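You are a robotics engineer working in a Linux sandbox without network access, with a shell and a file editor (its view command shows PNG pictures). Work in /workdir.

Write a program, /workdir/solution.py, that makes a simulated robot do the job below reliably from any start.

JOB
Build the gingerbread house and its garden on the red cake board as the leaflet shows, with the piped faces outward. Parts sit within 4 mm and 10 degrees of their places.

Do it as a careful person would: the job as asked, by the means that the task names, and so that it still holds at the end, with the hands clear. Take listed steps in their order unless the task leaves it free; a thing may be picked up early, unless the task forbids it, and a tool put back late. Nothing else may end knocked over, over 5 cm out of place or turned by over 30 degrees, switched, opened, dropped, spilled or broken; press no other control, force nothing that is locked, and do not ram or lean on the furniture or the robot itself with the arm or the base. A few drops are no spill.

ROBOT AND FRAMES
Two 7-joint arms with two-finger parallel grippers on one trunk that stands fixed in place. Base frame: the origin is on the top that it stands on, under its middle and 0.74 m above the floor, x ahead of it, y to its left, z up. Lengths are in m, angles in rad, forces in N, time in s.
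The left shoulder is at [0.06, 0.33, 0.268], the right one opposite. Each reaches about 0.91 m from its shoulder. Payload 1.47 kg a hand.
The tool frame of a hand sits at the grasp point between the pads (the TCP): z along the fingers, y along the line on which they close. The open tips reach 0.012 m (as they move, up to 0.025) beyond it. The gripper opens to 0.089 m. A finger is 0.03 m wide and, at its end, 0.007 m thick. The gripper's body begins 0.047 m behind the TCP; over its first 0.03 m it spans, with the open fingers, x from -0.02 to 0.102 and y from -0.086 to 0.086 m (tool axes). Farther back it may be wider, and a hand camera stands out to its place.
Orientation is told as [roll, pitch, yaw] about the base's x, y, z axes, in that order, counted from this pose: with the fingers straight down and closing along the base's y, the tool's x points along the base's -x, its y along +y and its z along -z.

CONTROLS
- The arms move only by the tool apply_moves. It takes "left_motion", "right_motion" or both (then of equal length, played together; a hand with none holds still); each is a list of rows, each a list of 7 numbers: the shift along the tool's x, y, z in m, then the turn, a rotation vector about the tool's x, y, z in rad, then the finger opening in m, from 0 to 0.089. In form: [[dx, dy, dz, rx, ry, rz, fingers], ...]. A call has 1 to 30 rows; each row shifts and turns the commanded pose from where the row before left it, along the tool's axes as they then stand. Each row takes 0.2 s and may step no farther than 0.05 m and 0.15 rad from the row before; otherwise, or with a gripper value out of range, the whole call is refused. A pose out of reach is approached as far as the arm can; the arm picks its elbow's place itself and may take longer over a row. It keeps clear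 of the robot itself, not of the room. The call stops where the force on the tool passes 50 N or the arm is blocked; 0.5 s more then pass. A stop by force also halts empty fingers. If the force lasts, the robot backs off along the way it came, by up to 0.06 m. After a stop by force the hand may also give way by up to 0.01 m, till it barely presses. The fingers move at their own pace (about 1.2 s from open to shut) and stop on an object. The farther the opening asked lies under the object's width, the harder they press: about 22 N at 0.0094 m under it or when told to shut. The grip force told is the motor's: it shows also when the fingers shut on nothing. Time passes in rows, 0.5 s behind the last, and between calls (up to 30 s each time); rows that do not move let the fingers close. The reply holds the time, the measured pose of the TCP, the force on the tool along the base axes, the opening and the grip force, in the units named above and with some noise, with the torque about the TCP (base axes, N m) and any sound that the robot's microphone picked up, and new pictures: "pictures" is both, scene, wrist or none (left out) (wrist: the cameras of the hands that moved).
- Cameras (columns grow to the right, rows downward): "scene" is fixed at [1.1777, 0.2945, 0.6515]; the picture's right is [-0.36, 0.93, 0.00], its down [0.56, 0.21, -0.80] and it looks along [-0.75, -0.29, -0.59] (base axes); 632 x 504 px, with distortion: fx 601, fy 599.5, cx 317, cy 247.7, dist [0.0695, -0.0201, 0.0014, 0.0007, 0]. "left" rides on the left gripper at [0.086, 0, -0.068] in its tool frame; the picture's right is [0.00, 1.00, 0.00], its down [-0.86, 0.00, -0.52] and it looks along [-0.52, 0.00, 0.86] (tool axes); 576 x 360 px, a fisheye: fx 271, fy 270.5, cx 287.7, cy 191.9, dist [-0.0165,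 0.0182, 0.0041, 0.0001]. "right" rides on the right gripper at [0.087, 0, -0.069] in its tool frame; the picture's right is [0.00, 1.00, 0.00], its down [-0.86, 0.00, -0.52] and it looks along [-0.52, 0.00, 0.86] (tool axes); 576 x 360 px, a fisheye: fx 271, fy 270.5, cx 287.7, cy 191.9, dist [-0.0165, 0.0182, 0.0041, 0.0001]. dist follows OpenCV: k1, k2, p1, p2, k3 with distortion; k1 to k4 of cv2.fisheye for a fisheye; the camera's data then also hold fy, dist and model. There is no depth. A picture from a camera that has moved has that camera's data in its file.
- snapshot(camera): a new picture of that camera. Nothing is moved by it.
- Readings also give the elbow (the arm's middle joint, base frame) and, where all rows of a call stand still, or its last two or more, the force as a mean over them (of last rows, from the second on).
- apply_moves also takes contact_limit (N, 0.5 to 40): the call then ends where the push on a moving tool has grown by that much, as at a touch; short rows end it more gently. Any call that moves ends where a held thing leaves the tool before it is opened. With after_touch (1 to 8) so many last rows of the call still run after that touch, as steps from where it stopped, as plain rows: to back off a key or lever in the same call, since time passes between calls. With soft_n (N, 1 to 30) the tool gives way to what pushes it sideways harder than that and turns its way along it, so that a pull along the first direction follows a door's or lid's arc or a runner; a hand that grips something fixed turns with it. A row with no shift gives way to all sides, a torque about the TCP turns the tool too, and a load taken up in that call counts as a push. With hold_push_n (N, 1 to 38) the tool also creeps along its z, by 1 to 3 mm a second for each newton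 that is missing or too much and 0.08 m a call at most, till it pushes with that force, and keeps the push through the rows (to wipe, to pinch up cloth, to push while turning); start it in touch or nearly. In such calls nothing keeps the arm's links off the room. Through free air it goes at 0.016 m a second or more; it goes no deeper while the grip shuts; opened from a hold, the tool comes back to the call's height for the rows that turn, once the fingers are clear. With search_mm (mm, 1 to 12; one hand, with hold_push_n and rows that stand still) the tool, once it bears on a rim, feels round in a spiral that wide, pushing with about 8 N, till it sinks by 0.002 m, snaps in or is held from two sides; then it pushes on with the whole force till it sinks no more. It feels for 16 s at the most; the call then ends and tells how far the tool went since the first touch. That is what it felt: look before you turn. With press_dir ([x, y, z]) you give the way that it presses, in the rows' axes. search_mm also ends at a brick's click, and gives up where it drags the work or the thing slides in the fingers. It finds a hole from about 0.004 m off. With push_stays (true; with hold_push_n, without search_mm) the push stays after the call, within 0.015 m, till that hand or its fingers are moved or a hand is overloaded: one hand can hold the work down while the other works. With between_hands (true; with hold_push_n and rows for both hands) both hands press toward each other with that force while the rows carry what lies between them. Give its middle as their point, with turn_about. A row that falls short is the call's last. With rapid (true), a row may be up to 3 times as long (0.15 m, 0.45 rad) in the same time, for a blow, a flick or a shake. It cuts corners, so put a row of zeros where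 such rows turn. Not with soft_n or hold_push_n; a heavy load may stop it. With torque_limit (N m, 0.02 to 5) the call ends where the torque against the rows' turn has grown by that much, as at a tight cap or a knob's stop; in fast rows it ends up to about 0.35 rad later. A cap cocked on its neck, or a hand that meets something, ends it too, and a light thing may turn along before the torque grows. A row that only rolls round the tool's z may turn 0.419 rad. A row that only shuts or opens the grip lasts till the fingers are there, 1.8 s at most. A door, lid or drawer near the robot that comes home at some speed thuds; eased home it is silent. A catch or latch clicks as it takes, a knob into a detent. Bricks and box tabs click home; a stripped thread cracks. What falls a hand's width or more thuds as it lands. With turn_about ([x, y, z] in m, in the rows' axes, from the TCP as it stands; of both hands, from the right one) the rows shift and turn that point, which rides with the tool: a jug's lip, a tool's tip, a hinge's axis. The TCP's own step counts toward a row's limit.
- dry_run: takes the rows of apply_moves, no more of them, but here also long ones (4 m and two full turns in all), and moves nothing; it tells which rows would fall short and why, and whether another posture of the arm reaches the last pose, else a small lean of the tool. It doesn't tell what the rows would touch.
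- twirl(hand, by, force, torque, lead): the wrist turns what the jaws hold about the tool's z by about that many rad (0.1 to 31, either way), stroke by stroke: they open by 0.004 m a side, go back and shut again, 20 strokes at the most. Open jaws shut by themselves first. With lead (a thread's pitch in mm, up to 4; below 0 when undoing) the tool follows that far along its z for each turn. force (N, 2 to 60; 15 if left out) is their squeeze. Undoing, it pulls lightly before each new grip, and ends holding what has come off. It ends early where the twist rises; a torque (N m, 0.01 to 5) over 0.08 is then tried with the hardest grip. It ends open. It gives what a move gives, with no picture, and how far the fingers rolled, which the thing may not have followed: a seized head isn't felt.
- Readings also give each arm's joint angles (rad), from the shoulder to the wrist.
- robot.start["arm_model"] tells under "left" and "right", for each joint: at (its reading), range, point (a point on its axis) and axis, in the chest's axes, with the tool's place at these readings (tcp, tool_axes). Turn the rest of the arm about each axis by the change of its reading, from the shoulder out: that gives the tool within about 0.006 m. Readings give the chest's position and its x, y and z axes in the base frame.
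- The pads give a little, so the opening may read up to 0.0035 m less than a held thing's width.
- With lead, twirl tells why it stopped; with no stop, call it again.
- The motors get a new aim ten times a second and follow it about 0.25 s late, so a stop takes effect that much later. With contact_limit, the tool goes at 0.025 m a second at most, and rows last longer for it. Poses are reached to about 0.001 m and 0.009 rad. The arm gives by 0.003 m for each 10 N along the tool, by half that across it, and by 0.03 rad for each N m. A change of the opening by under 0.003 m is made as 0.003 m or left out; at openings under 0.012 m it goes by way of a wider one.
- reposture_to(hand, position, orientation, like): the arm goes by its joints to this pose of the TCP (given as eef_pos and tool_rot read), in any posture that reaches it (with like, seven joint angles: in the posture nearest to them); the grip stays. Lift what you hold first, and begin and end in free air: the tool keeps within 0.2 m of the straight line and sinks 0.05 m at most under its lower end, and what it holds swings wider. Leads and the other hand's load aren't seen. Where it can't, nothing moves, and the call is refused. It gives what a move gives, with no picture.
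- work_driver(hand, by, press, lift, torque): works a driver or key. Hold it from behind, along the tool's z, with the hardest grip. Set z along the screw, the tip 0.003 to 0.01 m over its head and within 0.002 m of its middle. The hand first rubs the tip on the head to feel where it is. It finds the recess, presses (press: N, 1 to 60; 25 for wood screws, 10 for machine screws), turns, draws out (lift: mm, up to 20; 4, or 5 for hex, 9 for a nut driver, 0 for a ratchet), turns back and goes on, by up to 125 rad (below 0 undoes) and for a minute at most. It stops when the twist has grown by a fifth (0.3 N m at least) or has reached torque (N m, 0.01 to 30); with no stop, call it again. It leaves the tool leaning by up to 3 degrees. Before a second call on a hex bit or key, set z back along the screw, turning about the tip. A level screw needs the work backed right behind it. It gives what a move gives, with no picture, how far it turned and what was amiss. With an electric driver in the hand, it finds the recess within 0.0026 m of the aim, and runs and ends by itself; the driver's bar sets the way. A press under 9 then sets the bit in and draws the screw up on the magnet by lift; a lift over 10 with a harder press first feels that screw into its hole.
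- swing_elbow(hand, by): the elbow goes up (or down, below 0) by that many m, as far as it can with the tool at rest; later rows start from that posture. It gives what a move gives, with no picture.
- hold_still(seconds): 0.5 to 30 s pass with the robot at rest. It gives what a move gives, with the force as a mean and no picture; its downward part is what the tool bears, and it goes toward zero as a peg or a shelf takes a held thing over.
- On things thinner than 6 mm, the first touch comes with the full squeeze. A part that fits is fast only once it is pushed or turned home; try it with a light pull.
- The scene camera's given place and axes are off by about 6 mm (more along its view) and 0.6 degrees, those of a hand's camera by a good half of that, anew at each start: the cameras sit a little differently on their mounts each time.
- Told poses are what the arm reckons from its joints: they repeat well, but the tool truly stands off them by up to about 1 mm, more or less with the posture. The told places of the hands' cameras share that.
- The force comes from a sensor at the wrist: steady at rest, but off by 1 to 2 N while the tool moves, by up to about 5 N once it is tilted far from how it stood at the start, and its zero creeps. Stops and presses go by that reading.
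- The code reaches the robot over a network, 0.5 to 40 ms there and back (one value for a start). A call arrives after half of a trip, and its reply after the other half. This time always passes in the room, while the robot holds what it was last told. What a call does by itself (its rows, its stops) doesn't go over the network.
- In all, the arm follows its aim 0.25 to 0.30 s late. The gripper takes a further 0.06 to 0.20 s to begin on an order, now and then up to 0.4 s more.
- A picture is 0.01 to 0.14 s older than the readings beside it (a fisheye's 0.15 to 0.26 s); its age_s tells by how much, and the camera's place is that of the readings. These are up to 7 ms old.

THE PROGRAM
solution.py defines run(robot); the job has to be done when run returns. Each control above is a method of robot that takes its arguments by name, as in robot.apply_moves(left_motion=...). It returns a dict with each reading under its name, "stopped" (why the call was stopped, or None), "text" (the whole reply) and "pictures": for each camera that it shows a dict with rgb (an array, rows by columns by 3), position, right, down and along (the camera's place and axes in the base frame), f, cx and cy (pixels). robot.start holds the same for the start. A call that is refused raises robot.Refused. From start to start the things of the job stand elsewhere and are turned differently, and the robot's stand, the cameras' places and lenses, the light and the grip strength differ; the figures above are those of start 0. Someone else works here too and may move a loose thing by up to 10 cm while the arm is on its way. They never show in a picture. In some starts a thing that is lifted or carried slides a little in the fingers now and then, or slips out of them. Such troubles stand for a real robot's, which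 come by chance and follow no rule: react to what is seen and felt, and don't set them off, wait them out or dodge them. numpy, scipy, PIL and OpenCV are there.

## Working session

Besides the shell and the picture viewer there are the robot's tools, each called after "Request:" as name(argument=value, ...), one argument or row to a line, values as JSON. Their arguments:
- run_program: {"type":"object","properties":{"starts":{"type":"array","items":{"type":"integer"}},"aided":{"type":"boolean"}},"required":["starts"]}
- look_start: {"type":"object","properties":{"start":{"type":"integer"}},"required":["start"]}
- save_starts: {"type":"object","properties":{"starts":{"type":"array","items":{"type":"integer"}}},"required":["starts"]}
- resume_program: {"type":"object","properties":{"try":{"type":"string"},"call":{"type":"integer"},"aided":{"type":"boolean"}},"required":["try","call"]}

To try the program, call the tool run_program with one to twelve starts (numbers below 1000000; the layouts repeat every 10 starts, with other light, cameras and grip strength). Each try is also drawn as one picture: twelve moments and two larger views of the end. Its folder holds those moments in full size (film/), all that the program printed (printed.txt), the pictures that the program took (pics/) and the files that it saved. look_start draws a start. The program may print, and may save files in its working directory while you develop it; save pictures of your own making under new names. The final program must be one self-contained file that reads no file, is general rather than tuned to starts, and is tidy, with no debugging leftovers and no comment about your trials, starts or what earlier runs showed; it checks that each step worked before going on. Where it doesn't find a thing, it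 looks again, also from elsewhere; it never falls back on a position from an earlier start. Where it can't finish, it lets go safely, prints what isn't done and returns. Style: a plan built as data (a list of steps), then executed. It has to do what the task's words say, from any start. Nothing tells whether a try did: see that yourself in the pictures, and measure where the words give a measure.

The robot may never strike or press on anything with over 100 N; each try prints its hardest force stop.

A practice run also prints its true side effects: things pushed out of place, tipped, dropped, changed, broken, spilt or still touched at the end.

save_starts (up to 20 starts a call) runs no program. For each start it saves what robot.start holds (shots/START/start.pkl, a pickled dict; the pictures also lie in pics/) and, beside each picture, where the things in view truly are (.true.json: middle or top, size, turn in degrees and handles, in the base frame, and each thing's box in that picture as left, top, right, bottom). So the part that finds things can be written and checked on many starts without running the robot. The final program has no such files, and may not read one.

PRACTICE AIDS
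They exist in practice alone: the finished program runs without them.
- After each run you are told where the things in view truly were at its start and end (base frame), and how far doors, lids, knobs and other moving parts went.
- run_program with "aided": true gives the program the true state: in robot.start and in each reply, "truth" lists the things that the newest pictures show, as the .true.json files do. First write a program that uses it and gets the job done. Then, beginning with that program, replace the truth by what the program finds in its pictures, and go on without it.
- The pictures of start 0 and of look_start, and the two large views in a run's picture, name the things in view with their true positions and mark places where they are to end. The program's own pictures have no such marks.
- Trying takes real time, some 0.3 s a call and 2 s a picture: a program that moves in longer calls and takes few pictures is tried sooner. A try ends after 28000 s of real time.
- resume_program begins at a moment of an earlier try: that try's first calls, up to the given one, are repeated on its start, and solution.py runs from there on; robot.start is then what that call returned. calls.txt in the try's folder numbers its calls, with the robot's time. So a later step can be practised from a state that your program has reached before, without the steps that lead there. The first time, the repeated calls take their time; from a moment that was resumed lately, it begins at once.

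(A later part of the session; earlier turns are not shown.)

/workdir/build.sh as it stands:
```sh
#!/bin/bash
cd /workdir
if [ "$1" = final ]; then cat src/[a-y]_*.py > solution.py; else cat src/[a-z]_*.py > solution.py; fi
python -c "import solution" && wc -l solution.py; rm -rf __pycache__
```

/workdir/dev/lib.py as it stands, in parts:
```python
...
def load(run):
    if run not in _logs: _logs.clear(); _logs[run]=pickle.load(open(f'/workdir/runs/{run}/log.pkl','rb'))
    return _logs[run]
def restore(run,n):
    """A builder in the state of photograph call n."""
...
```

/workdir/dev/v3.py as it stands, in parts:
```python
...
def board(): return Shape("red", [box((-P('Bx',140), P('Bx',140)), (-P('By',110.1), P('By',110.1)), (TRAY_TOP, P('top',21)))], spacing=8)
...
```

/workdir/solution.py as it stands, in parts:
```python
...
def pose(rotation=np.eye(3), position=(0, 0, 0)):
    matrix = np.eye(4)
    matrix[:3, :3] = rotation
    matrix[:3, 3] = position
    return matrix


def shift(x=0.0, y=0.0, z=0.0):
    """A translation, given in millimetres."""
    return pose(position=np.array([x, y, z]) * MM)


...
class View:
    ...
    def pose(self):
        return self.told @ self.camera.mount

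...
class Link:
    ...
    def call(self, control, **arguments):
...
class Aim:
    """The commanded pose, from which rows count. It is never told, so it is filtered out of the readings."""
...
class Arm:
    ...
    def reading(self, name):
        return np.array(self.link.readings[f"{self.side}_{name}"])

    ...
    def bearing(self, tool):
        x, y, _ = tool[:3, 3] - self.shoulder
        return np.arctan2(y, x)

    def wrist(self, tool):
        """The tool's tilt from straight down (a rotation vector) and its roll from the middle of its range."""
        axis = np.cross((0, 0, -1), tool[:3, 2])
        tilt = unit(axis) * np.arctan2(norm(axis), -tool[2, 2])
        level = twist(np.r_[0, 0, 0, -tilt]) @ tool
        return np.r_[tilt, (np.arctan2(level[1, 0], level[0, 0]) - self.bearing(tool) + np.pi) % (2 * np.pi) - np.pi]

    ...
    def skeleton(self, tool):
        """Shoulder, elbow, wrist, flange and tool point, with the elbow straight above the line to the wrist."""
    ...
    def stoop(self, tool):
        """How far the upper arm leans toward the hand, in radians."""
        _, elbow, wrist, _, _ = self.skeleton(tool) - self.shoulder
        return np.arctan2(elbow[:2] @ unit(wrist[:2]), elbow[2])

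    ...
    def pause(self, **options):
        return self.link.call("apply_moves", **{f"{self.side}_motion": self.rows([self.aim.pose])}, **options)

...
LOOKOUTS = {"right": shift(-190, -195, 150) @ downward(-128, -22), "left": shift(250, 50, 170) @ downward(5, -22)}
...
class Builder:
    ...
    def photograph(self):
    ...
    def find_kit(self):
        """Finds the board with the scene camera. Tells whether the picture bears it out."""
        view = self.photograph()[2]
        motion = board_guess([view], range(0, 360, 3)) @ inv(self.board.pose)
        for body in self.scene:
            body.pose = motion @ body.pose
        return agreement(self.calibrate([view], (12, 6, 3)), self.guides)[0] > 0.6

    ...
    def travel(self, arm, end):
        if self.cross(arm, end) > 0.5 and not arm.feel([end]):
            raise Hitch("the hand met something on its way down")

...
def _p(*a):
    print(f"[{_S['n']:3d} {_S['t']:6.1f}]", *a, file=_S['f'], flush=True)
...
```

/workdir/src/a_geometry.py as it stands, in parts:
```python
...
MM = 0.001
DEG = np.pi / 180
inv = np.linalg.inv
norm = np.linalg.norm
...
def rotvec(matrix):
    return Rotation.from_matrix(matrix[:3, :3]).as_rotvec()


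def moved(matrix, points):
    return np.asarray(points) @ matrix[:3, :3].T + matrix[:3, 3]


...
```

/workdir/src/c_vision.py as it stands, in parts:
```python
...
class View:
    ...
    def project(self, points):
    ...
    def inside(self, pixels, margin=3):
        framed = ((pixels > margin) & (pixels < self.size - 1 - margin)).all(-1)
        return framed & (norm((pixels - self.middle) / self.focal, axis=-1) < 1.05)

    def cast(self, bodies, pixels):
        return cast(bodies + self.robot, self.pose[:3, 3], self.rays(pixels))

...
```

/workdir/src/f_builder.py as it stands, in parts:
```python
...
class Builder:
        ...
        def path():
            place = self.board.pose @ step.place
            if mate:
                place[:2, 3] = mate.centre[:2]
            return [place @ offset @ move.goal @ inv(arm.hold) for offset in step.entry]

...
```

View /workdir/start0/pics/000_scene.png

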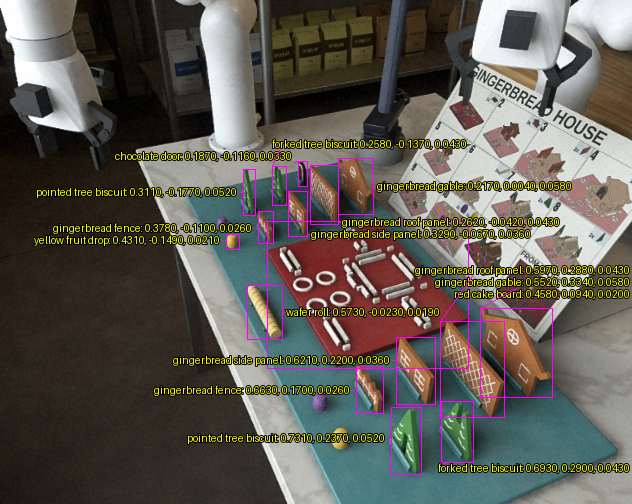

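```bash
cd /workdir && grep -h leant runs/02[489]*/log.txt | sed 's/  */ /g' | cut -c1-250 | head -30; cat dev/leaf.py; grep -h SURVEY runs/028*/log.txt runs/024*/log.txt | cut -c1-75
```

```text
[408 713.4] apply l 7 c3 [ 190.9 -154. 43.1] q [ 0.1 1. 0.3 1.2 -0.3 1.1 -0.3] F [-0.1 1. 0. ] w 33.5 0.2 {'the left upper arm leant on something, up to 11 N': ''}
[409 714.5] apply l 1 [ 190.8 -154.1 42.8] q [ 0.1 1. 0.3 1.2 -0.3 1.1 -0.3] F [-0.5 0.9 -0.1] w 19.5 5.2 {'the left upper arm leant on something, up to 11 N': ''}
[410 715.2] apply l 1 [ 190.6 -154.1 42.8] q [ 0.1 1. 0.3 1.2 -0.3 1.1 -0.3] F [-0.1 1.1 -0.1] w 19.5 4.9 {'the left upper arm leant on something, up to 10 N': ''}
[411 716.3] apply l 3 [ 190.6 -153.5 56.2] q [ 0.1 0.9 0.3 1.2 -0.3 1.1 -0.3] F [-0.5 1.1 -0.3] w 19.5 4.6 {'the left upper arm leant on something, up to 10 N': ''}
[401 744.2] apply l 7 c3 [ 191. -154.5 42.1] q [ 0.3 1. 0.1 1.1 -0.1 1.1 -0.4] F [ 0.3 -0. -0.4] w 33.5 0.2 {'the left upper arm leant on something, up to 9 N': ''}
[402 745.4] apply l 1 [ 190.7 -154.5 42.1] q [ 0.3 1. 0.1 1.1 -0.1 1.1 -0.4] F [ 0.4 -0.2 -0.2] w 19.7 6.4 {'the left upper arm leant on something, up to 9 N': ''}
[403 746.2] apply l 1 [ 190.8 -154.5 42.1] q [ 0.3 1. 0.1 1.1 -0.1 1.1 -0.4] F [ 0.4 -0.1 -0.2] w 19.7 6.4 {'the left upper arm leant on something, up to 9 N': ''}
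[404 747.4] apply l 3 [ 190.7 -154.3 55.6] q [ 0.3 0.9 0.1 1.1 -0.1 1.1 -0.4] F [ 0.4 -0. -0.4] w 19.7 6.0 {'the left upper arm leant on something, up to 9 N': ''}
[ 4 10.6] repos l 0 [249.4 49.8 300.7] q [-0.1 0.4 0.2 1.3 0.2 1.7 0.9] F [ 0.4 -0.1 0.4] w 88.7 0.0 {'the left upper arm leant on something, up to 4 N': ''}
[507 856.1] apply l 9 [ 227.7 -149.6 80.2] q [-0.2 0.9 0.6 1.5 0.2 0.7 -1.4] F [-0.9 0.5 0.1] w 33.5 0.2 {'the left upper arm leant on something, up to 6 N': ''}
[ 4 10.7] repos l 0 [249.5 50.2 300.1] q [-0.2 0.5 0.2 1.1 0.2 1.8 0.9] F [-0. -0.3 0.4] w 88.8 0.1 {'the left upper arm leant on something, up to 4 N': ''}
[ 29 49.5] apply l 13 [200.6 -90.4 119.3] q [-0.1 0.7 0.6 1.5 -0.4 1.1 -1.4] F [ 0.4 -0.2 0.6] w 88.7 0.0 {'the left upper arm leant on something, up to 5 N': ''}
[ 32 51.9] swing l 0 [200.2 -90. 119.8] q [-0.2 0.7 0.7 1.5 -0.5 1.1 -1.4] F [0.4 0.1 0.4] w 88.7 0.1 {'the left upper arm leant on something, up to 6 N': ''}
[ 36 55.1] swing l 0 [200.3 -90. 119.7] q [-0.2 0.8 0.7 1.5 -0.5 1.1 -1.4] F [ 0.4 -0.1 0.3] w 88.7 0.2 {'the left upper arm leant on something, up to 5 N': ''}
[ 40 58.3] swing l 0 [200.2 -89.9 119.8] q [-0.2 0.8 0.8 1.5 -0.6 1.1 -1.4] F [0.3 0. 0.5] w 88.7 0.0 {'the left upper arm leant on something, up to 6 N': ''}
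[ 28 49.9] apply l 13 [199.2 -90.6 119.9] q [-0.1 0.7 0.6 1.4 -0.4 1.1 -1.4] F [ 0.2 0.1 -0. ] w 88.8 0.0 {'the left upper arm leant on something, up to 5 N': ''}
[ 31 52.5] swing l 0 [200.3 -90.7 120.5] q [-0.2 0.8 0.6 1.4 -0.5 1.1 -1.4] F [ 0.2 0.1 -0.2] w 88.8 0.1 {'the left upper arm leant on something, up to 6 N': ''}
[ 35 55.9] swing l 0 [200.3 -90.5 120.5] q [-0.2 0.8 0.7 1.4 -0.5 1.1 -1.4] F [ 0. 0.3 -0.3] w 88.8 0.1 {'the left upper arm leant on something, up to 5 N': ''}
[ 39 59.2] swing l 0 [200.2 -90.7 120.5] q [-0.2 0.8 0.7 1.4 -0.6 1.2 -1.4] F [0.1 0.4 0.1] w 88.8 0.0 {'the left upper arm leant on something, up to 5 N': ''}
[ 43 62.6] swing l 0 [200.2 -90.5 120.6] q [-0.3 0.8 0.8 1.4 -0.6 1.2 -1.4] F [ 0.4 0.3 -0.2] w 88.8 0.0 {'the left upper arm leant on something, up to 6 N': ''}
from lib import *
for run in sys.argv[1:]:
    s,log=load(run); ns=[n+1 for n,e in enumerate(log) if 'state' in e[1]]
    b=restore(run,ns[-1]); v=b.photograph()[2]
    g=lambda p:cv2.GaussianBlur(cv2.cvtColor(np.asarray(p['scene']['rgb']),cv2.COLOR_RGB2GRAY),(0,0),.7)
    g0=g(s['pictures']); P=np.array([(x,165+135*t,290*t) for x in range(-230,260,30) for t in np.arange(.15,.95,.1)])*MM
    px=v.project(moved(b.tray.pose,P)); ok=v.inside(px,10); P,px=P[ok],px[ok]
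    J=np.stack([(v.project(moved(b.tray.pose,P+d))-px) for d in([MM,0,0],[0,MM,0],np.c_[-(P[:,1]-.25),P[:,0],0*P[:,0]]*DEG)],-1)
    last=np.zeros(3); out=run+' sh '+str((moved(inv(b.tray.pose),b.arms[0].shoulder)[:2]/MM).round()); prev=1
    for n in ns:
        q,st,err=cv2.calcOpticalFlowPyrLK(g0,g(log[n-1][2]['pictures']),px.astype(np.float32),None,winSize=(15,15),maxLevel=2)
        k=(st[:,0]>0)&(err[:,0]<np.maximum(5,np.percentile(err,20)))
        if k.sum()<8: continue
        A=J[k].reshape(-1,3); y=(q-px)[k].ravel(); w=np.ones(len(y))
        for _ in range(15): x=np.linalg.lstsq(A*w[:,None],y*w,rcond=None)[0]; w=1/np.sqrt(.02+(A@x-y)**2)
        if norm((x-last)*(1,1,4))>.8:
            qs=min((e[2]['left_joint angles'][:3] for e in log[prev-1:n] if e[0]!='dry_run' and not isinstance(e[2],str)))
            out+=f'\n   {prev}-{n} {x.round(1)} q {np.round(qs,2)}'; last=x
        prev=n
    print(out,' min q1',min(e[2]['left_joint angles'][:3] for e in log if e[0]!='dry_run' and not isinstance(e[2],str)))
[ 30   70.8] SURVEY [458.8  94.6  -0.   -0.   -0.   44.6] [array([-0.9,  1.
[ 30   68.5] SURVEY [416.8  29.4  -0.   -0.    0.   43.7] [array([ 3.3,  2.
[ 29   69.0] SURVEY [462.2  85.8  -0.    0.    0.   45.1] [array([ 4.1, -3.
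[ 30   70.6] SURVEY [443.9  69.7   0.   -0.    0.   43.1] [array([-0.4,  0.
[ 29   67.2] SURVEY [457.7  94.4  -0.   -0.    0.   44.5] [array([ 2.4, -3.
[ 29   68.1] SURVEY [462.1  84.9  -0.   -0.    0.   45.1] [array([-0.1,  0.
[ 31   70.7] SURVEY [443.2  70.3  -0.   -0.    0.   43.2] [array([-0.1, -3.
[ 28   66.5] SURVEY [437.5  66.7  -0.    0.    0.   46.4] [array([  4. ,   
[ 30   68.9] SURVEY [437.1  67.1   0.    0.    0.   46.5] [array([ 2.6, -0.
[ 29   67.6] SURVEY [458.   94.4  -0.   -0.    0.   44.5] [array([-0. , -0.
[ 30   68.4] SURVEY [416.8  29.5  -0.    0.    0.   43.6] [array([ 1.3,  2.
[ 30   70.9] SURVEY [420.4  32.   -0.   -0.    0.   44.2] [array([ 0.7,  2.
[ 29   72.5] SURVEY [461.9  85.8  -0.   -0.    0.   45.2] [array([ 0. , -2.
[ 31   71.5] SURVEY [451.8  49.    0.   -0.   -0.   45.5] [array([-1.5, -3.
[ 30   69.7] SURVEY [390.6  22.6  -0.   -0.    0.   43.1] [array([ 1.1,  1.
[ 30   70.9] SURVEY [426.3  44.8  -0.   -0.   -0.   44.7] [array([-0.3,  1.
```

```bash
cd /workdir && ls dev/*.py | tr '\n' ' '; cat > dev/exp_turret.py <<'E'

def _run(robot):
    b = Builder(robot); _S['b'] = b
    b.find_kit()
    arm = b.arms[0]
    b.travel(arm, b.board.pose @ shift(z=130) @ LOOKOUTS['left'])
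    b.travel(arm, b.board.pose @ LOOKOUTS['left'])
    b.photograph()
    for skew in (-0.6, -0.5, -0.4, -0.3, -0.2, -0.1, 0, 0.15, 0.3, 0.5):
        like = arm.reading("joint angles")
        th = arm.bearing(pose(position=arm.skeleton(arm.told)[2]))
        like[:3] = arm.sense * (th + skew), arm.stoop(arm.told) - 0.18, -1.5 * arm.sense * skew
        like[[4, 6]] = 0, -arm.sense * arm.wrist(arm.told)[3]
        arm.link.call("reposture_to", hand=arm.side, position=arm.reading("eef_pos").tolist(), orientation=arm.reading("tool_rot").tolist(), like=like.tolist())
        arm.aim = Aim(arm.told)
        _p('LIKE', like.round(2), arm.reading('joint angles').round(2))
        arm.pause(pictures='scene')
E
./build.sh && cat dev/exp_turret.py >> solution.py
```

```text
dev/b2.py dev/base.py dev/bench.py dev/c1.py dev/crop.py dev/e1.py dev/e2.py dev/e3.py dev/e4.py dev/e5.py dev/e6.py dev/e7.py dev/ed.py dev/exp1.py dev/exp2.py dev/exp3.py dev/exp4.py dev/exp5.py dev/f1.py dev/f2.py dev/fake.py dev/full.py dev/g1.py dev/gf.py dev/gr.py dev/gr2.py dev/gr3.py dev/gr4.py dev/h1.py dev/h2.py dev/h3.py dev/ins.py dev/k1.py dev/leaf.py dev/leaf2.py dev/lean.py dev/lean2.py dev/lib.py dev/mont.py dev/mot0.py dev/ov.py dev/pin.py dev/pin2.py dev/pin3.py dev/pt.py dev/pt2.py dev/r2.py dev/r5.py dev/reach.py dev/rep.py dev/scan.py dev/score.py dev/show.py dev/sol009.py dev/sub.py dev/t1.py dev/t2.py dev/t3.py dev/t4.py dev/t5.py dev/t6.py dev/t7.py dev/t8.py dev/t9.py dev/tr.py dev/v1.py dev/v2.py dev/v3.py dev/waf.py dev/wf.py dev/x1.py 1517 solution.py
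```

Request:
run_program(
  starts=[60,61,62,63,64,65,66,67,78,59],
  aided=true,
)

```text
start 60: the program ran to its end; ended at 30 s after 26 calls; force stops 0; side effects: none; picture: runs/030_start60/film.png
truly, at the start (base frame, m): red cake board middle [0.458, 0.094, 0.02], turned 45.0 degrees; gingerbread gable middle [0.217, 0.004, 0.058], turned 45.0 degrees; gingerbread gable middle [0.552, 0.334, 0.058], turned 45.0 degrees; gingerbread roof panel middle [0.262, -0.042, 0.043], turned 45.0 degrees; gingerbread roof panel middle [0.597, 0.288, 0.043], turned 45.0 degrees; gingerbread side panel middle [0.329, -0.067, 0.036], turned 45.0 degrees; gingerbread side panel middle [0.621, 0.22, 0.036], turned 45.0 degrees; chocolate door middle [0.187, -0.116, 0.033], turned 45.0 degrees; forked tree biscuit middle [0.258, -0.137, 0.043], turned 45.0 degrees; pointed tree biscuit middle [0.311, -0.177, 0.052], turned 45.0 degrees; gingerbread fence middle [0.378, -0.11, 0.026], turned 45.0 degrees; forked tree biscuit middle [0.693, 0.29, 0.043], turned 45.0 degrees; pointed tree biscuit middle [0.731, 0.237, 0.052], turned 45.0 degrees; gingerbread fence middle [0.663, 0.17, 0.026], turned 45.0 degrees; wafer roll middle [0.573, -0.023, 0.019], turned -45.0 degrees; yellow fruit drop middle [0.431, -0.149, 0.021], turned 45.0 degrees
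truly, at the end (base frame, m): red cake board middle [0.458, 0.094, 0.02], turned 45.0 degrees; gingerbread gable middle [0.217, 0.004, 0.058], turned 45.0 degrees; gingerbread gable middle [0.552, 0.334, 0.058], turned 45.0 degrees; gingerbread roof panel middle [0.262, -0.042, 0.043], turned 45.0 degrees; gingerbread roof panel middle [0.597, 0.288, 0.043], turned 45.0 degrees; gingerbread side panel middle [0.329, -0.067, 0.036], turned 45.0 degrees; gingerbread side panel middle [0.621, 0.22, 0.036], turned 45.0 degrees; chocolate door middle [0.187, -0.116, 0.033], turned 45.0 degrees; forked tree biscuit middle [0.258, -0.137, 0.043], turned 45.0 degrees; pointed tree biscuit middle [0.311, -0.177, 0.052], turned 45.0 degrees; gingerbread fence middle [0.378, -0.11, 0.026], turned 45.0 degrees; forked tree biscuit middle [0.693, 0.29, 0.043], turned 45.0 degrees; pointed tree biscuit middle [0.731, 0.237, 0.052], turned 45.0 degrees; gingerbread fence middle [0.663, 0.17, 0.026], turned 45.0 degrees; wafer roll middle [0.573, -0.023, 0.019], turned -45.0 degrees; yellow fruit drop middle [0.431, -0.149, 0.021], turned 45.0 degrees
real 49 cpu 2

start 61: the program ran to its end; ended at 28 s after 25 calls; force stops 0; side effects: ginger house leaflet is still touched; picture: runs/030_start61/film.png
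truly, at the start (base frame, m): red cake board middle [0.417, 0.03, 0.02], turned 44.0 degrees; gingerbread gable middle [0.175, -0.056, 0.058], turned 44.0 degrees; gingerbread gable middle [0.515, 0.268, 0.058], turned 44.0 degrees; gingerbread roof panel middle [0.219, -0.103, 0.043], turned 44.0 degrees; gingerbread roof panel middle [0.56, 0.221, 0.043], turned 44.0 degrees; gingerbread side panel middle [0.286, -0.13, 0.036], turned 44.0 degrees; gingerbread side panel middle [0.583, 0.153, 0.036], turned 44.0 degrees; chocolate door middle [0.143, -0.176, 0.033], turned 44.0 degrees; forked tree biscuit middle [0.213, -0.199, 0.043], turned 44.0 degrees; pointed tree biscuit middle [0.266, -0.239, 0.052], turned 44.0 degrees; gingerbread fence middle [0.334, -0.173, 0.026], turned 44.0 degrees; forked tree biscuit middle [0.655, 0.222, 0.043], turned 44.0 degrees; pointed tree biscuit middle [0.693, 0.168, 0.052], turned 44.0 degrees; gingerbread fence middle [0.624, 0.103, 0.026], turned 44.0 degrees; wafer roll middle [0.531, -0.09, 0.019], turned -46.0 degrees; yellow fruit drop middle [0.386, -0.213, 0.021], turned 44.0 degrees
truly, at the end (base frame, m): red cake board middle [0.417, 0.03, 0.02], turned 44.0 degrees; gingerbread gable middle [0.175, -0.056, 0.058], turned 44.0 degrees; gingerbread gable middle [0.515, 0.268, 0.058], turned 44.0 degrees; gingerbread roof panel middle [0.219, -0.103, 0.043], turned 44.0 degrees; gingerbread roof panel middle [0.56, 0.221, 0.043], turned 44.0 degrees; gingerbread side panel middle [0.286, -0.13, 0.036], turned 44.0 degrees; gingerbread side panel middle [0.583, 0.153, 0.036], turned 44.0 degrees; chocolate door middle [0.143, -0.176, 0.033], turned 44.0 degrees; forked tree biscuit middle [0.213, -0.199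, 0.043], turned 44.0 degrees; pointed tree biscuit middle [0.266, -0.239, 0.052], turned 44.0 degrees; gingerbread fence middle [0.334, -0.173, 0.026], turned 44.0 degrees; forked tree biscuit middle [0.655, 0.222, 0.043], turned 44.0 degrees; pointed tree biscuit middle [0.693, 0.168, 0.052], turned 44.0 degrees; gingerbread fence middle [0.624, 0.103, 0.026], turned 44.0 degrees; wafer roll middle [0.531, -0.09, 0.019], turned -46.0 degrees; yellow fruit drop middle [0.386, -0.213, 0.021], turned 44.0 degrees
real 50 cpu 2

start 62: the program ran to its end; ended at 30 s after 26 calls; force stops 0; side effects: ginger house leaflet is still touched; picture: runs/030_start62/film.png
truly, at the start (base frame, m): red cake board middle [0.414, 0.028, 0.02], turned 47.0 degrees; gingerbread gable middle [0.177, -0.073, 0.058], turned 47.0 degrees; gingerbread gable middle [0.498, 0.271, 0.058], turned 47.0 degrees; gingerbread roof panel middle [0.225, -0.117, 0.043], turned 47.0 degrees; gingerbread roof panel middle [0.545, 0.227, 0.043], turned 47.0 degrees; gingerbread side panel middle [0.293, -0.139, 0.036], turned 47.0 degrees; gingerbread side panel middle [0.572, 0.161, 0.036], turned 47.0 degrees; chocolate door middle [0.154, -0.194, 0.033], turned 47.0 degrees; forked tree biscuit middle [0.225, -0.213, 0.043], turned 47.0 degrees; pointed tree biscuit middle [0.279, -0.25, 0.052], turned 47.0 degrees; gingerbread fence middle [0.344, -0.18, 0.026], turned 47.0 degrees; forked tree biscuit middle [0.64, 0.234, 0.043], turned 47.0 degrees; pointed tree biscuit middle [0.681, 0.182, 0.052], turned 47.0 degrees; gingerbread fence middle [0.617, 0.113, 0.026], turned 47.0 degrees; wafer roll middle [0.535, -0.085, 0.019], turned -43.0 degrees; yellow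 fruit drop middle [0.398, -0.217, 0.021], turned 47.0 degrees
truly, at the end (base frame, m): red cake board middle [0.414, 0.028, 0.02], turned 47.0 degrees; gingerbread gable middle [0.177, -0.073, 0.058], turned 47.0 degrees; gingerbread gable middle [0.498, 0.271, 0.058], turned 47.0 degrees; gingerbread roof panel middle [0.225, -0.117, 0.043], turned 47.0 degrees; gingerbread roof panel middle [0.545, 0.227, 0.043], turned 47.0 degrees; gingerbread side panel middle [0.293, -0.139, 0.036], turned 47.0 degrees; gingerbread side panel middle [0.572, 0.161, 0.036], turned 47.0 degrees; chocolate door middle [0.154, -0.194, 0.033], turned 47.0 degrees; forked tree biscuit middle [0.225, -0.213, 0.043], turned 47.0 degrees; pointed tree biscuit middle [0.279, -0.25, 0.052], turned 47.0 degrees; gingerbread fence middle [0.344, -0.18, 0.026], turned 47.0 degrees; forked tree biscuit middle [0.64, 0.234, 0.043], turned 47.0 degrees; pointed tree biscuit middle [0.681, 0.182, 0.052], turned 47.0 degrees; gingerbread fence middle [0.617, 0.113, 0.026], turned 47.0 degrees; wafer roll middle [0.535, -0.085, 0.019], turned -43.0 degrees; yellow fruit drop middle [0.398, -0.217, 0.021], turned 47.0 degrees
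real 49 cpu 2

start 63: the program ran to its end; ended at 28 s after 25 calls; force stops 0; side effects: none; picture: runs/030_start63/film.png
truly, at the start (base frame, m): red cake board middle [0.42, 0.032, 0.02], turned 44.0 degrees; gingerbread gable middle [0.179, -0.057, 0.058], turned 44.0 degrees; gingerbread gable middle [0.515, 0.271, 0.058], turned 44.0 degrees; gingerbread roof panel middle [0.224, -0.103, 0.043], turned 44.0 degrees; gingerbread roof panel middle [0.561, 0.225, 0.043], turned 44.0 degrees; gingerbread side panel middle [0.291, -0.129, 0.036], turned 44.0 degrees; gingerbread side panel middle [0.584, 0.157, 0.036], turned 44.0 degrees; chocolate door middle [0.149, -0.177, 0.033], turned 44.0 degrees; forked tree biscuit middle [0.219, -0.199, 0.043], turned 44.0 degrees; pointed tree biscuit middle [0.272, -0.238, 0.052], turned 44.0 degrees; gingerbread fence middle [0.34, -0.172, 0.026], turned 44.0 degrees; forked tree biscuit middle [0.656, 0.227, 0.043], turned 44.0 degrees; pointed tree biscuit middle [0.694, 0.173, 0.052], turned 44.0 degrees; gingerbread fence middle [0.626, 0.107, 0.026], turned 44.0 degrees; wafer roll middle [0.535, -0.086, 0.019], turned -46.0 degrees; yellow fruit drop middle [0.392, -0.212, 0.021], turned 44.0 degrees
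truly, at the end (base frame, m): red cake board middle [0.42, 0.032, 0.02], turned 44.0 degrees; gingerbread gable middle [0.179, -0.057, 0.058], turned 44.0 degrees; gingerbread gable middle [0.515, 0.271, 0.058], turned 44.0 degrees; gingerbread roof panel middle [0.224, -0.103, 0.043], turned 44.0 degrees; gingerbread roof panel middle [0.561, 0.225, 0.043], turned 44.0 degrees; gingerbread side panel middle [0.291, -0.129, 0.036], turned 44.0 degrees; gingerbread side panel middle [0.584, 0.157, 0.036], turned 44.0 degrees; chocolate door middle [0.149, -0.177, 0.033], turned 44.0 degrees; forked tree biscuit middle [0.219, -0.199, 0.043], turned 44.0 degrees; pointed tree biscuit middle [0.272, -0.238, 0.052], turned 44.0 degrees; gingerbread fence middle [0.34, -0.172, 0.026], turned 44.0 degrees; forked tree biscuit middle [0.656, 0.227, 0.043], turned 44.0 degrees; pointed tree biscuit middle [0.694, 0.173, 0.052], turned 44.0 degrees; gingerbread fence middle [0.626, 0.107, 0.026], turned 44.0 degrees; wafer roll middle [0.535, -0.086, 0.019], turned -46.0 degrees; yellow fruit drop middle [0.392, -0.212, 0.021], turned 44.0 degrees
real 50 cpu 2

start 64: the program ran to its end; ended at 32 s after 26 calls; force stops 0; side effects: ginger house leaflet is still touched; picture: runs/030_start64/film.png
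truly, at the start (base frame, m): red cake board middle [0.462, 0.085, 0.02], turned 45.0 degrees; gingerbread gable middle [0.222, -0.007, 0.058], turned 45.0 degrees; gingerbread gable middle [0.553, 0.326, 0.058], turned 45.0 degrees; gingerbread roof panel middle [0.268, -0.053, 0.043], turned 45.0 degrees; gingerbread roof panel middle [0.599, 0.28, 0.043], turned 45.0 degrees; gingerbread side panel middle [0.335, -0.077, 0.036], turned 45.0 degrees; gingerbread side panel middle [0.624, 0.213, 0.036], turned 45.0 degrees; chocolate door middle [0.193, -0.127, 0.033], turned 45.0 degrees; forked tree biscuit middle [0.264, -0.148, 0.043], turned 45.0 degrees; pointed tree biscuit middle [0.317, -0.187, 0.052], turned 45.0 degrees; gingerbread fence middle [0.384, -0.12, 0.026], turned 45.0 degrees; forked tree biscuit middle [0.695, 0.284, 0.043], turned 45.0 degrees; pointed tree biscuit middle [0.734, 0.231, 0.052], turned 45.0 degrees; gingerbread fence middle [0.667, 0.164, 0.026], turned 45.0 degrees; wafer roll middle [0.579, -0.031, 0.019], turned -45.0 degrees; yellow fruit drop middle [0.437, -0.159, 0.021], turned 45.0 degrees
truly, at the end (base frame, m): red cake board middle [0.462, 0.085, 0.02], turned 45.0 degrees; gingerbread gable middle [0.222, -0.007, 0.058], turned 45.0 degrees; gingerbread gable middle [0.553, 0.326, 0.058], turned 45.0 degrees; gingerbread roof panel middle [0.268, -0.053, 0.043], turned 45.0 degrees; gingerbread roof panel middle [0.599, 0.28, 0.043], turned 45.0 degrees; gingerbread side panel middle [0.335, -0.077, 0.036], turned 45.0 degrees; gingerbread side panel middle [0.624, 0.213, 0.036], turned 45.0 degrees; chocolate door middle [0.193, -0.127, 0.033], turned 45.0 degrees; forked tree biscuit middle [0.264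, -0.148, 0.043], turned 45.0 degrees; pointed tree biscuit middle [0.317, -0.187, 0.052], turned 45.0 degrees; gingerbread fence middle [0.384, -0.12, 0.026], turned 45.0 degrees; forked tree biscuit middle [0.695, 0.284, 0.043], turned 45.0 degrees; pointed tree biscuit middle [0.734, 0.231, 0.052], turned 45.0 degrees; gingerbread fence middle [0.667, 0.164, 0.026], turned 45.0 degrees; wafer roll middle [0.579, -0.031, 0.019], turned -45.0 degrees; yellow fruit drop middle [0.437, -0.159, 0.021], turned 45.0 degrees
real 49 cpu 2

start 65: the program ran to its end; ended at 28 s after 25 calls; force stops 0; side effects: ginger house leaflet is still touched; picture: runs/030_start65/film.png
truly, at the start (base frame, m): red cake board middle [0.444, 0.07, 0.02], turned 43.0 degrees; gingerbread gable middle [0.201, -0.014, 0.058], turned 43.0 degrees; gingerbread gable middle [0.544, 0.307, 0.058], turned 43.0 degrees; gingerbread roof panel middle [0.245, -0.061, 0.043], turned 43.0 degrees; gingerbread roof panel middle [0.588, 0.26, 0.043], turned 43.0 degrees; gingerbread side panel middle [0.311, -0.088, 0.036], turned 43.0 degrees; gingerbread side panel middle [0.611, 0.192, 0.036], turned 43.0 degrees; chocolate door middle [0.168, -0.133, 0.033], turned 43.0 degrees; forked tree biscuit middle [0.238, -0.157, 0.043], turned 43.0 degrees; pointed tree biscuit middle [0.29, -0.197, 0.052], turned 43.0 degrees; gingerbread fence middle [0.359, -0.132, 0.026], turned 43.0 degrees; forked tree biscuit middle [0.684, 0.26, 0.043], turned 43.0 degrees; pointed tree biscuit middle [0.721, 0.206, 0.052], turned 43.0 degrees; gingerbread fence middle [0.651, 0.141, 0.026], turned 43.0 degrees; wafer roll middle [0.557, -0.05, 0.019], turned -47.0 degrees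; yellow fruit drop middle [0.411, -0.173, 0.021], turned 43.0 degrees
truly, at the end (base frame, m): red cake board middle [0.444, 0.07, 0.02], turned 43.0 degrees; gingerbread gable middle [0.201, -0.014, 0.058], turned 43.0 degrees; gingerbread gable middle [0.544, 0.307, 0.058], turned 43.0 degrees; gingerbread roof panel middle [0.245, -0.061, 0.043], turned 43.0 degrees; gingerbread roof panel middle [0.588, 0.26, 0.043], turned 43.0 degrees; gingerbread side panel middle [0.311, -0.088, 0.036], turned 43.0 degrees; gingerbread side panel middle [0.611, 0.192, 0.036], turned 43.0 degrees; chocolate door middle [0.168, -0.133, 0.033], turned 43.0 degrees; forked tree biscuit middle [0.238, -0.157, 0.043], turned 43.0 degrees; pointed tree biscuit middle [0.29, -0.197, 0.052], turned 43.0 degrees; gingerbread fence middle [0.359, -0.132, 0.026], turned 43.0 degrees; forked tree biscuit middle [0.684, 0.26, 0.043], turned 43.0 degrees; pointed tree biscuit middle [0.721, 0.206, 0.052], turned 43.0 degrees; gingerbread fence middle [0.651, 0.141, 0.026], turned 43.0 degrees; wafer roll middle [0.557, -0.05, 0.019], turned -47.0 degrees; yellow fruit drop middle [0.411, -0.173, 0.021], turned 43.0 degrees
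real 46 cpu 2

start 66: the program ran to its end; ended at 29 s after 26 calls; force stops 0; side effects: none; picture: runs/030_start66/film.png
truly, at the start (base frame, m): red cake board middle [0.451, 0.049, 0.02], turned 45.0 degrees; gingerbread gable middle [0.211, -0.044, 0.058], turned 45.0 degrees; gingerbread gable middle [0.541, 0.291, 0.058], turned 45.0 degrees; gingerbread roof panel middle [0.258, -0.09, 0.043], turned 45.0 degrees; gingerbread roof panel middle [0.587, 0.245, 0.043], turned 45.0 degrees; gingerbread side panel middle [0.325, -0.114, 0.036], turned 45.0 degrees; gingerbread side panel middle [0.613, 0.178, 0.036], turned 45.0 degrees; chocolate door middle [0.184, -0.165, 0.033], turned 45.0 degrees; forked tree biscuit middle [0.255, -0.185, 0.043], turned 45.0 degrees; pointed tree biscuit middle [0.308, -0.224, 0.052], turned 45.0 degrees; gingerbread fence middle [0.375, -0.156, 0.026], turned 45.0 degrees; forked tree biscuit middle [0.683, 0.249, 0.043], turned 45.0 degrees; pointed tree biscuit middle [0.722, 0.197, 0.052], turned 45.0 degrees; gingerbread fence middle [0.655, 0.129, 0.026], turned 45.0 degrees; wafer roll middle [0.569, -0.066, 0.019], turned -45.0 degrees; yellow fruit drop middle [0.428, -0.195, 0.021], turned 45.0 degrees
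truly, at the end (base frame, m): red cake board middle [0.451, 0.049, 0.02], turned 45.0 degrees; gingerbread gable middle [0.211, -0.044, 0.058], turned 45.0 degrees; gingerbread gable middle [0.541, 0.291, 0.058], turned 45.0 degrees; gingerbread roof panel middle [0.258, -0.09, 0.043], turned 45.0 degrees; gingerbread roof panel middle [0.587, 0.245, 0.043], turned 45.0 degrees; gingerbread side panel middle [0.325, -0.114, 0.036], turned 45.0 degrees; gingerbread side panel middle [0.613, 0.178, 0.036], turned 45.0 degrees; chocolate door middle [0.184, -0.165, 0.033], turned 45.0 degrees; forked tree biscuit middle [0.255, -0.185, 0.043], turned 45.0 degrees; pointed tree biscuit middle [0.308, -0.224, 0.052], turned 45.0 degrees; gingerbread fence middle [0.375, -0.156, 0.026], turned 45.0 degrees; forked tree biscuit middle [0.683, 0.249, 0.043], turned 45.0 degrees; pointed tree biscuit middle [0.722, 0.197, 0.052], turned 45.0 degrees; gingerbread fence middle [0.655, 0.129, 0.026], turned 45.0 degrees; wafer roll middle [0.569, -0.066, 0.019], turned -45.0 degrees; yellow fruit drop middle [0.428, -0.195, 0.021], turned 45.0 degrees
real 47 cpu 2

start 67: the program ran to its end; ended at 27 s after 25 calls; force stops 0; side effects: ginger house leaflet is still touched; picture: runs/030_start67/film.png
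truly, at the start (base frame, m): red cake board middle [0.391, 0.023, 0.02], turned 43.0 degrees; gingerbread gable middle [0.148, -0.06, 0.058], turned 43.0 degrees; gingerbread gable middle [0.491, 0.26, 0.058], turned 43.0 degrees; gingerbread roof panel middle [0.192, -0.108, 0.043], turned 43.0 degrees; gingerbread roof panel middle [0.536, 0.213, 0.043], turned 43.0 degrees; gingerbread side panel middle [0.259, -0.135, 0.036], turned 43.0 degrees; gingerbread side panel middle [0.558, 0.145, 0.036], turned 43.0 degrees; chocolate door middle [0.115, -0.179, 0.033], turned 43.0 degrees; forked tree biscuit middle [0.185, -0.203, 0.043], turned 43.0 degrees; pointed tree biscuit middle [0.237, -0.244, 0.052], turned 43.0 degrees; gingerbread fence middle [0.307, -0.179, 0.026], turned 43.0 degrees; forked tree biscuit middle [0.631, 0.213, 0.043], turned 43.0 degrees; pointed tree biscuit middle [0.668, 0.159, 0.052], turned 43.0 degrees; gingerbread fence middle [0.599, 0.094, 0.026], turned 43.0 degrees; wafer roll middle [0.504, -0.097, 0.019], turned -47.0 degrees; yellow fruit drop middle [0.358, -0.22, 0.021], turned 43.0 degrees
truly, at the end (base frame, m): red cake board middle [0.391, 0.023, 0.02], turned 43.0 degrees; gingerbread gable middle [0.148, -0.06, 0.058], turned 43.0 degrees; gingerbread gable middle [0.491, 0.26, 0.058], turned 43.0 degrees; gingerbread roof panel middle [0.192, -0.108, 0.043], turned 43.0 degrees; gingerbread roof panel middle [0.536, 0.213, 0.043], turned 43.0 degrees; gingerbread side panel middle [0.259, -0.135, 0.036], turned 43.0 degrees; gingerbread side panel middle [0.558, 0.145, 0.036], turned 43.0 degrees; chocolate door middle [0.115, -0.179, 0.033], turned 43.0 degrees; forked tree biscuit middle [0.185, -0.203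, 0.043], turned 43.0 degrees; pointed tree biscuit middle [0.237, -0.244, 0.052], turned 43.0 degrees; gingerbread fence middle [0.307, -0.179, 0.026], turned 43.0 degrees; forked tree biscuit middle [0.631, 0.213, 0.043], turned 43.0 degrees; pointed tree biscuit middle [0.668, 0.159, 0.052], turned 43.0 degrees; gingerbread fence middle [0.599, 0.094, 0.026], turned 43.0 degrees; wafer roll middle [0.504, -0.097, 0.019], turned -47.0 degrees; yellow fruit drop middle [0.358, -0.22, 0.021], turned 43.0 degrees
real 48 cpu 2

start 78: the program ran to its end; ended at 29 s after 25 calls; force stops 0; side effects: ginger house leaflet is still touched; picture: runs/030_start78/film.png
truly, at the start (base frame, m): red cake board middle [0.437, 0.067, 0.02], turned 46.0 degrees; gingerbread gable middle [0.199, -0.031, 0.058], turned 46.0 degrees; gingerbread gable middle [0.523, 0.309, 0.058], turned 46.0 degrees; gingerbread roof panel middle [0.246, -0.076, 0.043], turned 46.0 degrees; gingerbread roof panel middle [0.57, 0.264, 0.043], turned 46.0 degrees; gingerbread side panel middle [0.314, -0.099, 0.036], turned 46.0 degrees; gingerbread side panel middle [0.597, 0.198, 0.036], turned 46.0 degrees; chocolate door middle [0.174, -0.152, 0.033], turned 46.0 degrees; forked tree biscuit middle [0.245, -0.172, 0.043], turned 46.0 degrees; pointed tree biscuit middle [0.299, -0.209, 0.052], turned 46.0 degrees; gingerbread fence middle [0.365, -0.14, 0.026], turned 46.0 degrees; forked tree biscuit middle [0.666, 0.27, 0.043], turned 46.0 degrees; pointed tree biscuit middle [0.706, 0.218, 0.052], turned 46.0 degrees; gingerbread fence middle [0.64, 0.149, 0.026], turned 46.0 degrees; wafer roll middle [0.557, -0.047, 0.019], turned -44.0 degrees; yellow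 fruit drop middle [0.419, -0.178, 0.021], turned 46.0 degrees
truly, at the end (base frame, m): red cake board middle [0.437, 0.067, 0.02], turned 46.0 degrees; gingerbread gable middle [0.199, -0.031, 0.058], turned 46.0 degrees; gingerbread gable middle [0.523, 0.309, 0.058], turned 46.0 degrees; gingerbread roof panel middle [0.246, -0.076, 0.043], turned 46.0 degrees; gingerbread roof panel middle [0.57, 0.264, 0.043], turned 46.0 degrees; gingerbread side panel middle [0.314, -0.099, 0.036], turned 46.0 degrees; gingerbread side panel middle [0.597, 0.198, 0.036], turned 46.0 degrees; chocolate door middle [0.174, -0.152, 0.033], turned 46.0 degrees; forked tree biscuit middle [0.245, -0.172, 0.043], turned 46.0 degrees; pointed tree biscuit middle [0.299, -0.209, 0.052], turned 46.0 degrees; gingerbread fence middle [0.365, -0.14, 0.026], turned 46.0 degrees; forked tree biscuit middle [0.666, 0.27, 0.043], turned 46.0 degrees; pointed tree biscuit middle [0.706, 0.218, 0.052], turned 46.0 degrees; gingerbread fence middle [0.64, 0.149, 0.026], turned 46.0 degrees; wafer roll middle [0.557, -0.047, 0.019], turned -44.0 degrees; yellow fruit drop middle [0.419, -0.178, 0.021], turned 46.0 degrees
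real 50 cpu 2

start 59: the program ran to its end; ended at 28 s after 25 calls; force stops 0; side effects: none; picture: runs/030_start59/film.png
truly, at the start (base frame, m): red cake board middle [0.426, 0.045, 0.02], turned 45.0 degrees; gingerbread gable middle [0.185, -0.045, 0.058], turned 45.0 degrees; gingerbread gable middle [0.52, 0.285, 0.058], turned 45.0 degrees; gingerbread roof panel middle [0.23, -0.091, 0.043], turned 45.0 degrees; gingerbread roof panel middle [0.565, 0.238, 0.043], turned 45.0 degrees; gingerbread side panel middle [0.297, -0.117, 0.036], turned 45.0 degrees; gingerbread side panel middle [0.589, 0.171, 0.036], turned 45.0 degrees; chocolate door middle [0.156, -0.165, 0.033], turned 45.0 degrees; forked tree biscuit middle [0.226, -0.187, 0.043], turned 45.0 degrees; pointed tree biscuit middle [0.279, -0.226, 0.052], turned 45.0 degrees; gingerbread fence middle [0.346, -0.16, 0.026], turned 45.0 degrees; forked tree biscuit middle [0.661, 0.241, 0.043], turned 45.0 degrees; pointed tree biscuit middle [0.699, 0.188, 0.052], turned 45.0 degrees; gingerbread fence middle [0.631, 0.121, 0.026], turned 45.0 degrees; wafer roll middle [0.542, -0.073, 0.019], turned -45.0 degrees; yellow fruit drop middle [0.399, -0.199, 0.021], turned 45.0 degrees
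truly, at the end (base frame, m): red cake board middle [0.426, 0.045, 0.02], turned 45.0 degrees; gingerbread gable middle [0.185, -0.045, 0.058], turned 45.0 degrees; gingerbread gable middle [0.52, 0.285, 0.058], turned 45.0 degrees; gingerbread roof panel middle [0.23, -0.091, 0.043], turned 45.0 degrees; gingerbread roof panel middle [0.565, 0.238, 0.043], turned 45.0 degrees; gingerbread side panel middle [0.297, -0.117, 0.036], turned 45.0 degrees; gingerbread side panel middle [0.589, 0.171, 0.036], turned 45.0 degrees; chocolate door middle [0.156, -0.165, 0.033], turned 45.0 degrees; forked tree biscuit middle [0.226, -0.187, 0.043], turned 45.0 degrees; pointed tree biscuit middle [0.279, -0.226, 0.052], turned 45.0 degrees; gingerbread fence middle [0.346, -0.16, 0.026], turned 45.0 degrees; forked tree biscuit middle [0.661, 0.241, 0.043], turned 45.0 degrees; pointed tree biscuit middle [0.699, 0.188, 0.052], turned 45.0 degrees; gingerbread fence middle [0.631, 0.121, 0.026], turned 45.0 degrees; wafer roll middle [0.542, -0.073, 0.019], turned -45.0 degrees; yellow fruit drop middle [0.399, -0.199, 0.021], turned 45.0 degrees
real 46 cpu 2
```

```bash
cd /workdir/dev && cat > leaf3.py <<'E'
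from lib import *
for d in sorted(glob.glob('/workdir/runs/030_*')):
    run=os.path.basename(d)
    s,log=load(run); ns=[n+1 for n,e in enumerate(log) if e[1].get('pictures')]
    b=restore(run,ns[1]); v=b.photograph()[2]
    g=lambda p:cv2.GaussianBlur(cv2.cvtColor(np.asarray(p['scene']['rgb']),cv2.COLOR_RGB2GRAY),(0,0),.7)
    g0=g(log[ns[2]-1][2]['pictures']); P=np.array([(x,165+135*t,290*t) for x in range(-190,200,20) for t in np.arange(.15,.95,.07)])*MM
    px=v.project(moved(b.tray.pose,P)); ok=v.inside(px,10)&(v.cast([],px)[1]>norm(moved(b.tray.pose,P)-v.pose[:3,3],axis=1)); P,px=P[ok],px[ok]
    J=np.stack([(v.project(moved(b.tray.pose,P+d))-px) for d in([MM,0,0],[0,MM,0],np.c_[-(P[:,1]-.3),P[:,0]+.1,0*P[:,0]]*DEG)],-1)
    out=run[4:]+' sh '+str((moved(inv(b.tray.pose),b.arms[0].shoulder)[:2]/MM).round())+' %.0f '%(rotvec(b.tray.pose)[2]/DEG)
    for n in ns:
        if not len(px): break
        q,st,err=cv2.calcOpticalFlowPyrLK(g0,g(log[n-1][2]['pictures']),px.astype(np.float32),None,winSize=(15,15),maxLevel=2)
        k=(st[:,0]>0)&(err[:,0]<np.maximum(5,np.percentile(err,20)))
        if k.sum()<8: continue
        A=J[k].reshape(-1,3); y=(q-px)[k].ravel(); w=np.ones(len(y))
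        for _ in range(15): x=np.linalg.lstsq(A*w[:,None],y*w,rcond=None)[0]; w=1/np.sqrt(.02+(A@x-y)**2)
        out+=' %.2f:%.0f'%(log[n-1][2]['left_joint angles'][0],-x[1]+.01)
    print(out)
E
python leaf3.py; grep -h LIKE ../runs/030_start6[07]/log.txt | cut -c13-
```

```text
start59 sh [-65. 454.] 44  0.73:0 0.39:0 0.39:0 0.34:0 0.20:0 0.14:0 0.09:0 -0.04:3 -0.17:10 -0.21:11 -0.36:17 -0.54:22
start60 sh [-118.  457.] 45  1.46:0 0.36:0 0.29:0 0.26:0 0.10:0 0.05:0 -0.01:0 -0.04:0 -0.20:1 -0.25:2 -0.43:8 -0.53:11
start61 sh [-42. 471.] 44  1.08:0 0.53:0 0.41:0 0.37:0 0.27:0 0.16:0 0.11:0 -0.01:0 -0.13:6 -0.17:8 -0.29:14 -0.50:20
start62 sh [-20. 459.] 47  1.49:0 0.69:0 0.41:0 0.35:0 0.24:0 0.17:0 0.11:0 -0.09:3 -0.15:6 -0.20:9 -0.45:18 -0.56:19
start63 sh [-41. 464.] 44  0.39:0 0.39:0 0.35:0 0.25:0 0.13:0 0.08:0 -0.04:0 -0.14:0 -0.18:0 -0.33:3 -0.53:10
start64 sh [-106.  448.] 46  1.56:-0 2.71:0 0.29:0 0.29:0 0.10:0 0.07:0 0.01:2 -0.06:5 -0.20:11 -0.26:13 -0.41:17 -0.59:21
start65 sh [-99. 458.] 43  0.72:2 0.37:0 0.34:0 0.31:-0 0.16:0 0.10:0 0.01:1 0.01:1 -0.16:9 -0.21:11 -0.34:16 -0.51:21
start66 sh [-76. 470.] 45  1.42:0 0.48:0 0.36:0 0.32:-0 0.18:0 0.09:0 0.01:0 -0.03:0 -0.17:4 -0.20:6 -0.36:12 -0.52:17
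start67 sh [-33. 448.] 43  0.79:1 0.48:0 0.48:0 0.43:0 0.28:0 0.15:0 0.09:0 0.00:0 -0.12:2 -0.16:4 -0.30:10 -0.53:16
start78 sh [-73. 453.] 46  0.23:-3 0.01:0 0.34:0 0.34:0 0.16:0 0.10:0 0.05:0 -0.06:3 -0.20:10 -0.24:12 -0.40:18 -0.57:22
 LIKE [ 0.51  0.53 -0.9   1.46  0.    1.51  0.92] [ 0.29  0.58 -0.48  1.46  0.5   1.49  0.58]
 LIKE [ 0.41  0.53 -0.75  1.46  0.    1.49  0.92] [ 0.26  0.57 -0.44  1.46  0.48  1.48  0.6 ]
 LIKE [ 0.31  0.53 -0.6   1.46  0.    1.48  0.92] [ 0.1   0.54 -0.22  1.47  0.37  1.44  0.66]
 LIKE [ 0.21  0.53 -0.45  1.47  0.    1.44  0.92] [ 0.05  0.53 -0.15  1.48  0.34  1.44  0.68]
 LIKE [ 0.11  0.53 -0.3   1.48  0.    1.44  0.92] [-0.01  0.53 -0.07  1.48  0.3   1.42  0.7 ]
 LIKE [ 0.01  0.53 -0.15  1.48  0.    1.42  0.92] [-0.04  0.53 -0.03  1.48  0.29  1.42  0.72]
 LIKE [-0.09  0.53  0.    1.48  0.    1.42  0.92] [-0.21  0.54  0.19  1.48  0.19  1.4   0.78]
 LIKE [-0.24  0.53  0.22  1.48  0.    1.4   0.92] [-0.25  0.54  0.25  1.48  0.16  1.4   0.8 ]
 LIKE [-0.39  0.53  0.45  1.48  0.    1.4   0.92] [-0.43  0.57  0.49  1.49  0.03  1.39  0.88]
 LIKE [-0.59  0.53  0.75  1.48  0.    1.39  0.92] [-0.53  0.61  0.63  1.49 -0.04  1.39  0.93]
 LIKE [ 0.63  0.3  -0.9   1.81  0.    1.32  1.04] [ 0.48  0.33 -0.46  1.81  0.45  1.32  0.67]
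 LIKE [ 0.53  0.3  -0.75  1.81  0.    1.32  1.04] [ 0.43  0.32 -0.41  1.82  0.43  1.32  0.69]
 LIKE [ 0.43  0.3  -0.6   1.82  0.    1.32  1.04] [ 0.28  0.31 -0.24  1.82  0.38  1.3   0.72]
 LIKE [ 0.33  0.3  -0.45  1.82  0.    1.3   1.04] [ 0.15  0.3  -0.09  1.82  0.34  1.28  0.75]
 LIKE [ 0.23  0.3  -0.3   1.82  0.    1.29  1.04] [ 0.09  0.3  -0.03  1.82  0.32  1.28  0.77]
 LIKE [ 0.13  0.3  -0.15  1.82  0.    1.28  1.04] [0.   0.3  0.08 1.83 0.3  1.27 0.79]
 LIKE [0.03 0.3  0.   1.83 0.   1.27 1.04] [-0.12  0.3   0.21  1.83  0.26  1.26  0.82]
 LIKE [-0.12  0.3   0.22  1.83  0.    1.26  1.04] [-0.16  0.31  0.26  1.83  0.24  1.26  0.83]
 LIKE [-0.27  0.3   0.45  1.83  0.    1.26  1.04] [-0.3   0.32  0.41  1.83  0.2   1.25  0.86]
 LIKE [-0.47  0.3   0.75  1.83  0.    1.25  1.04] [-0.53  0.36  0.68  1.84  0.1   1.24  0.93]
```

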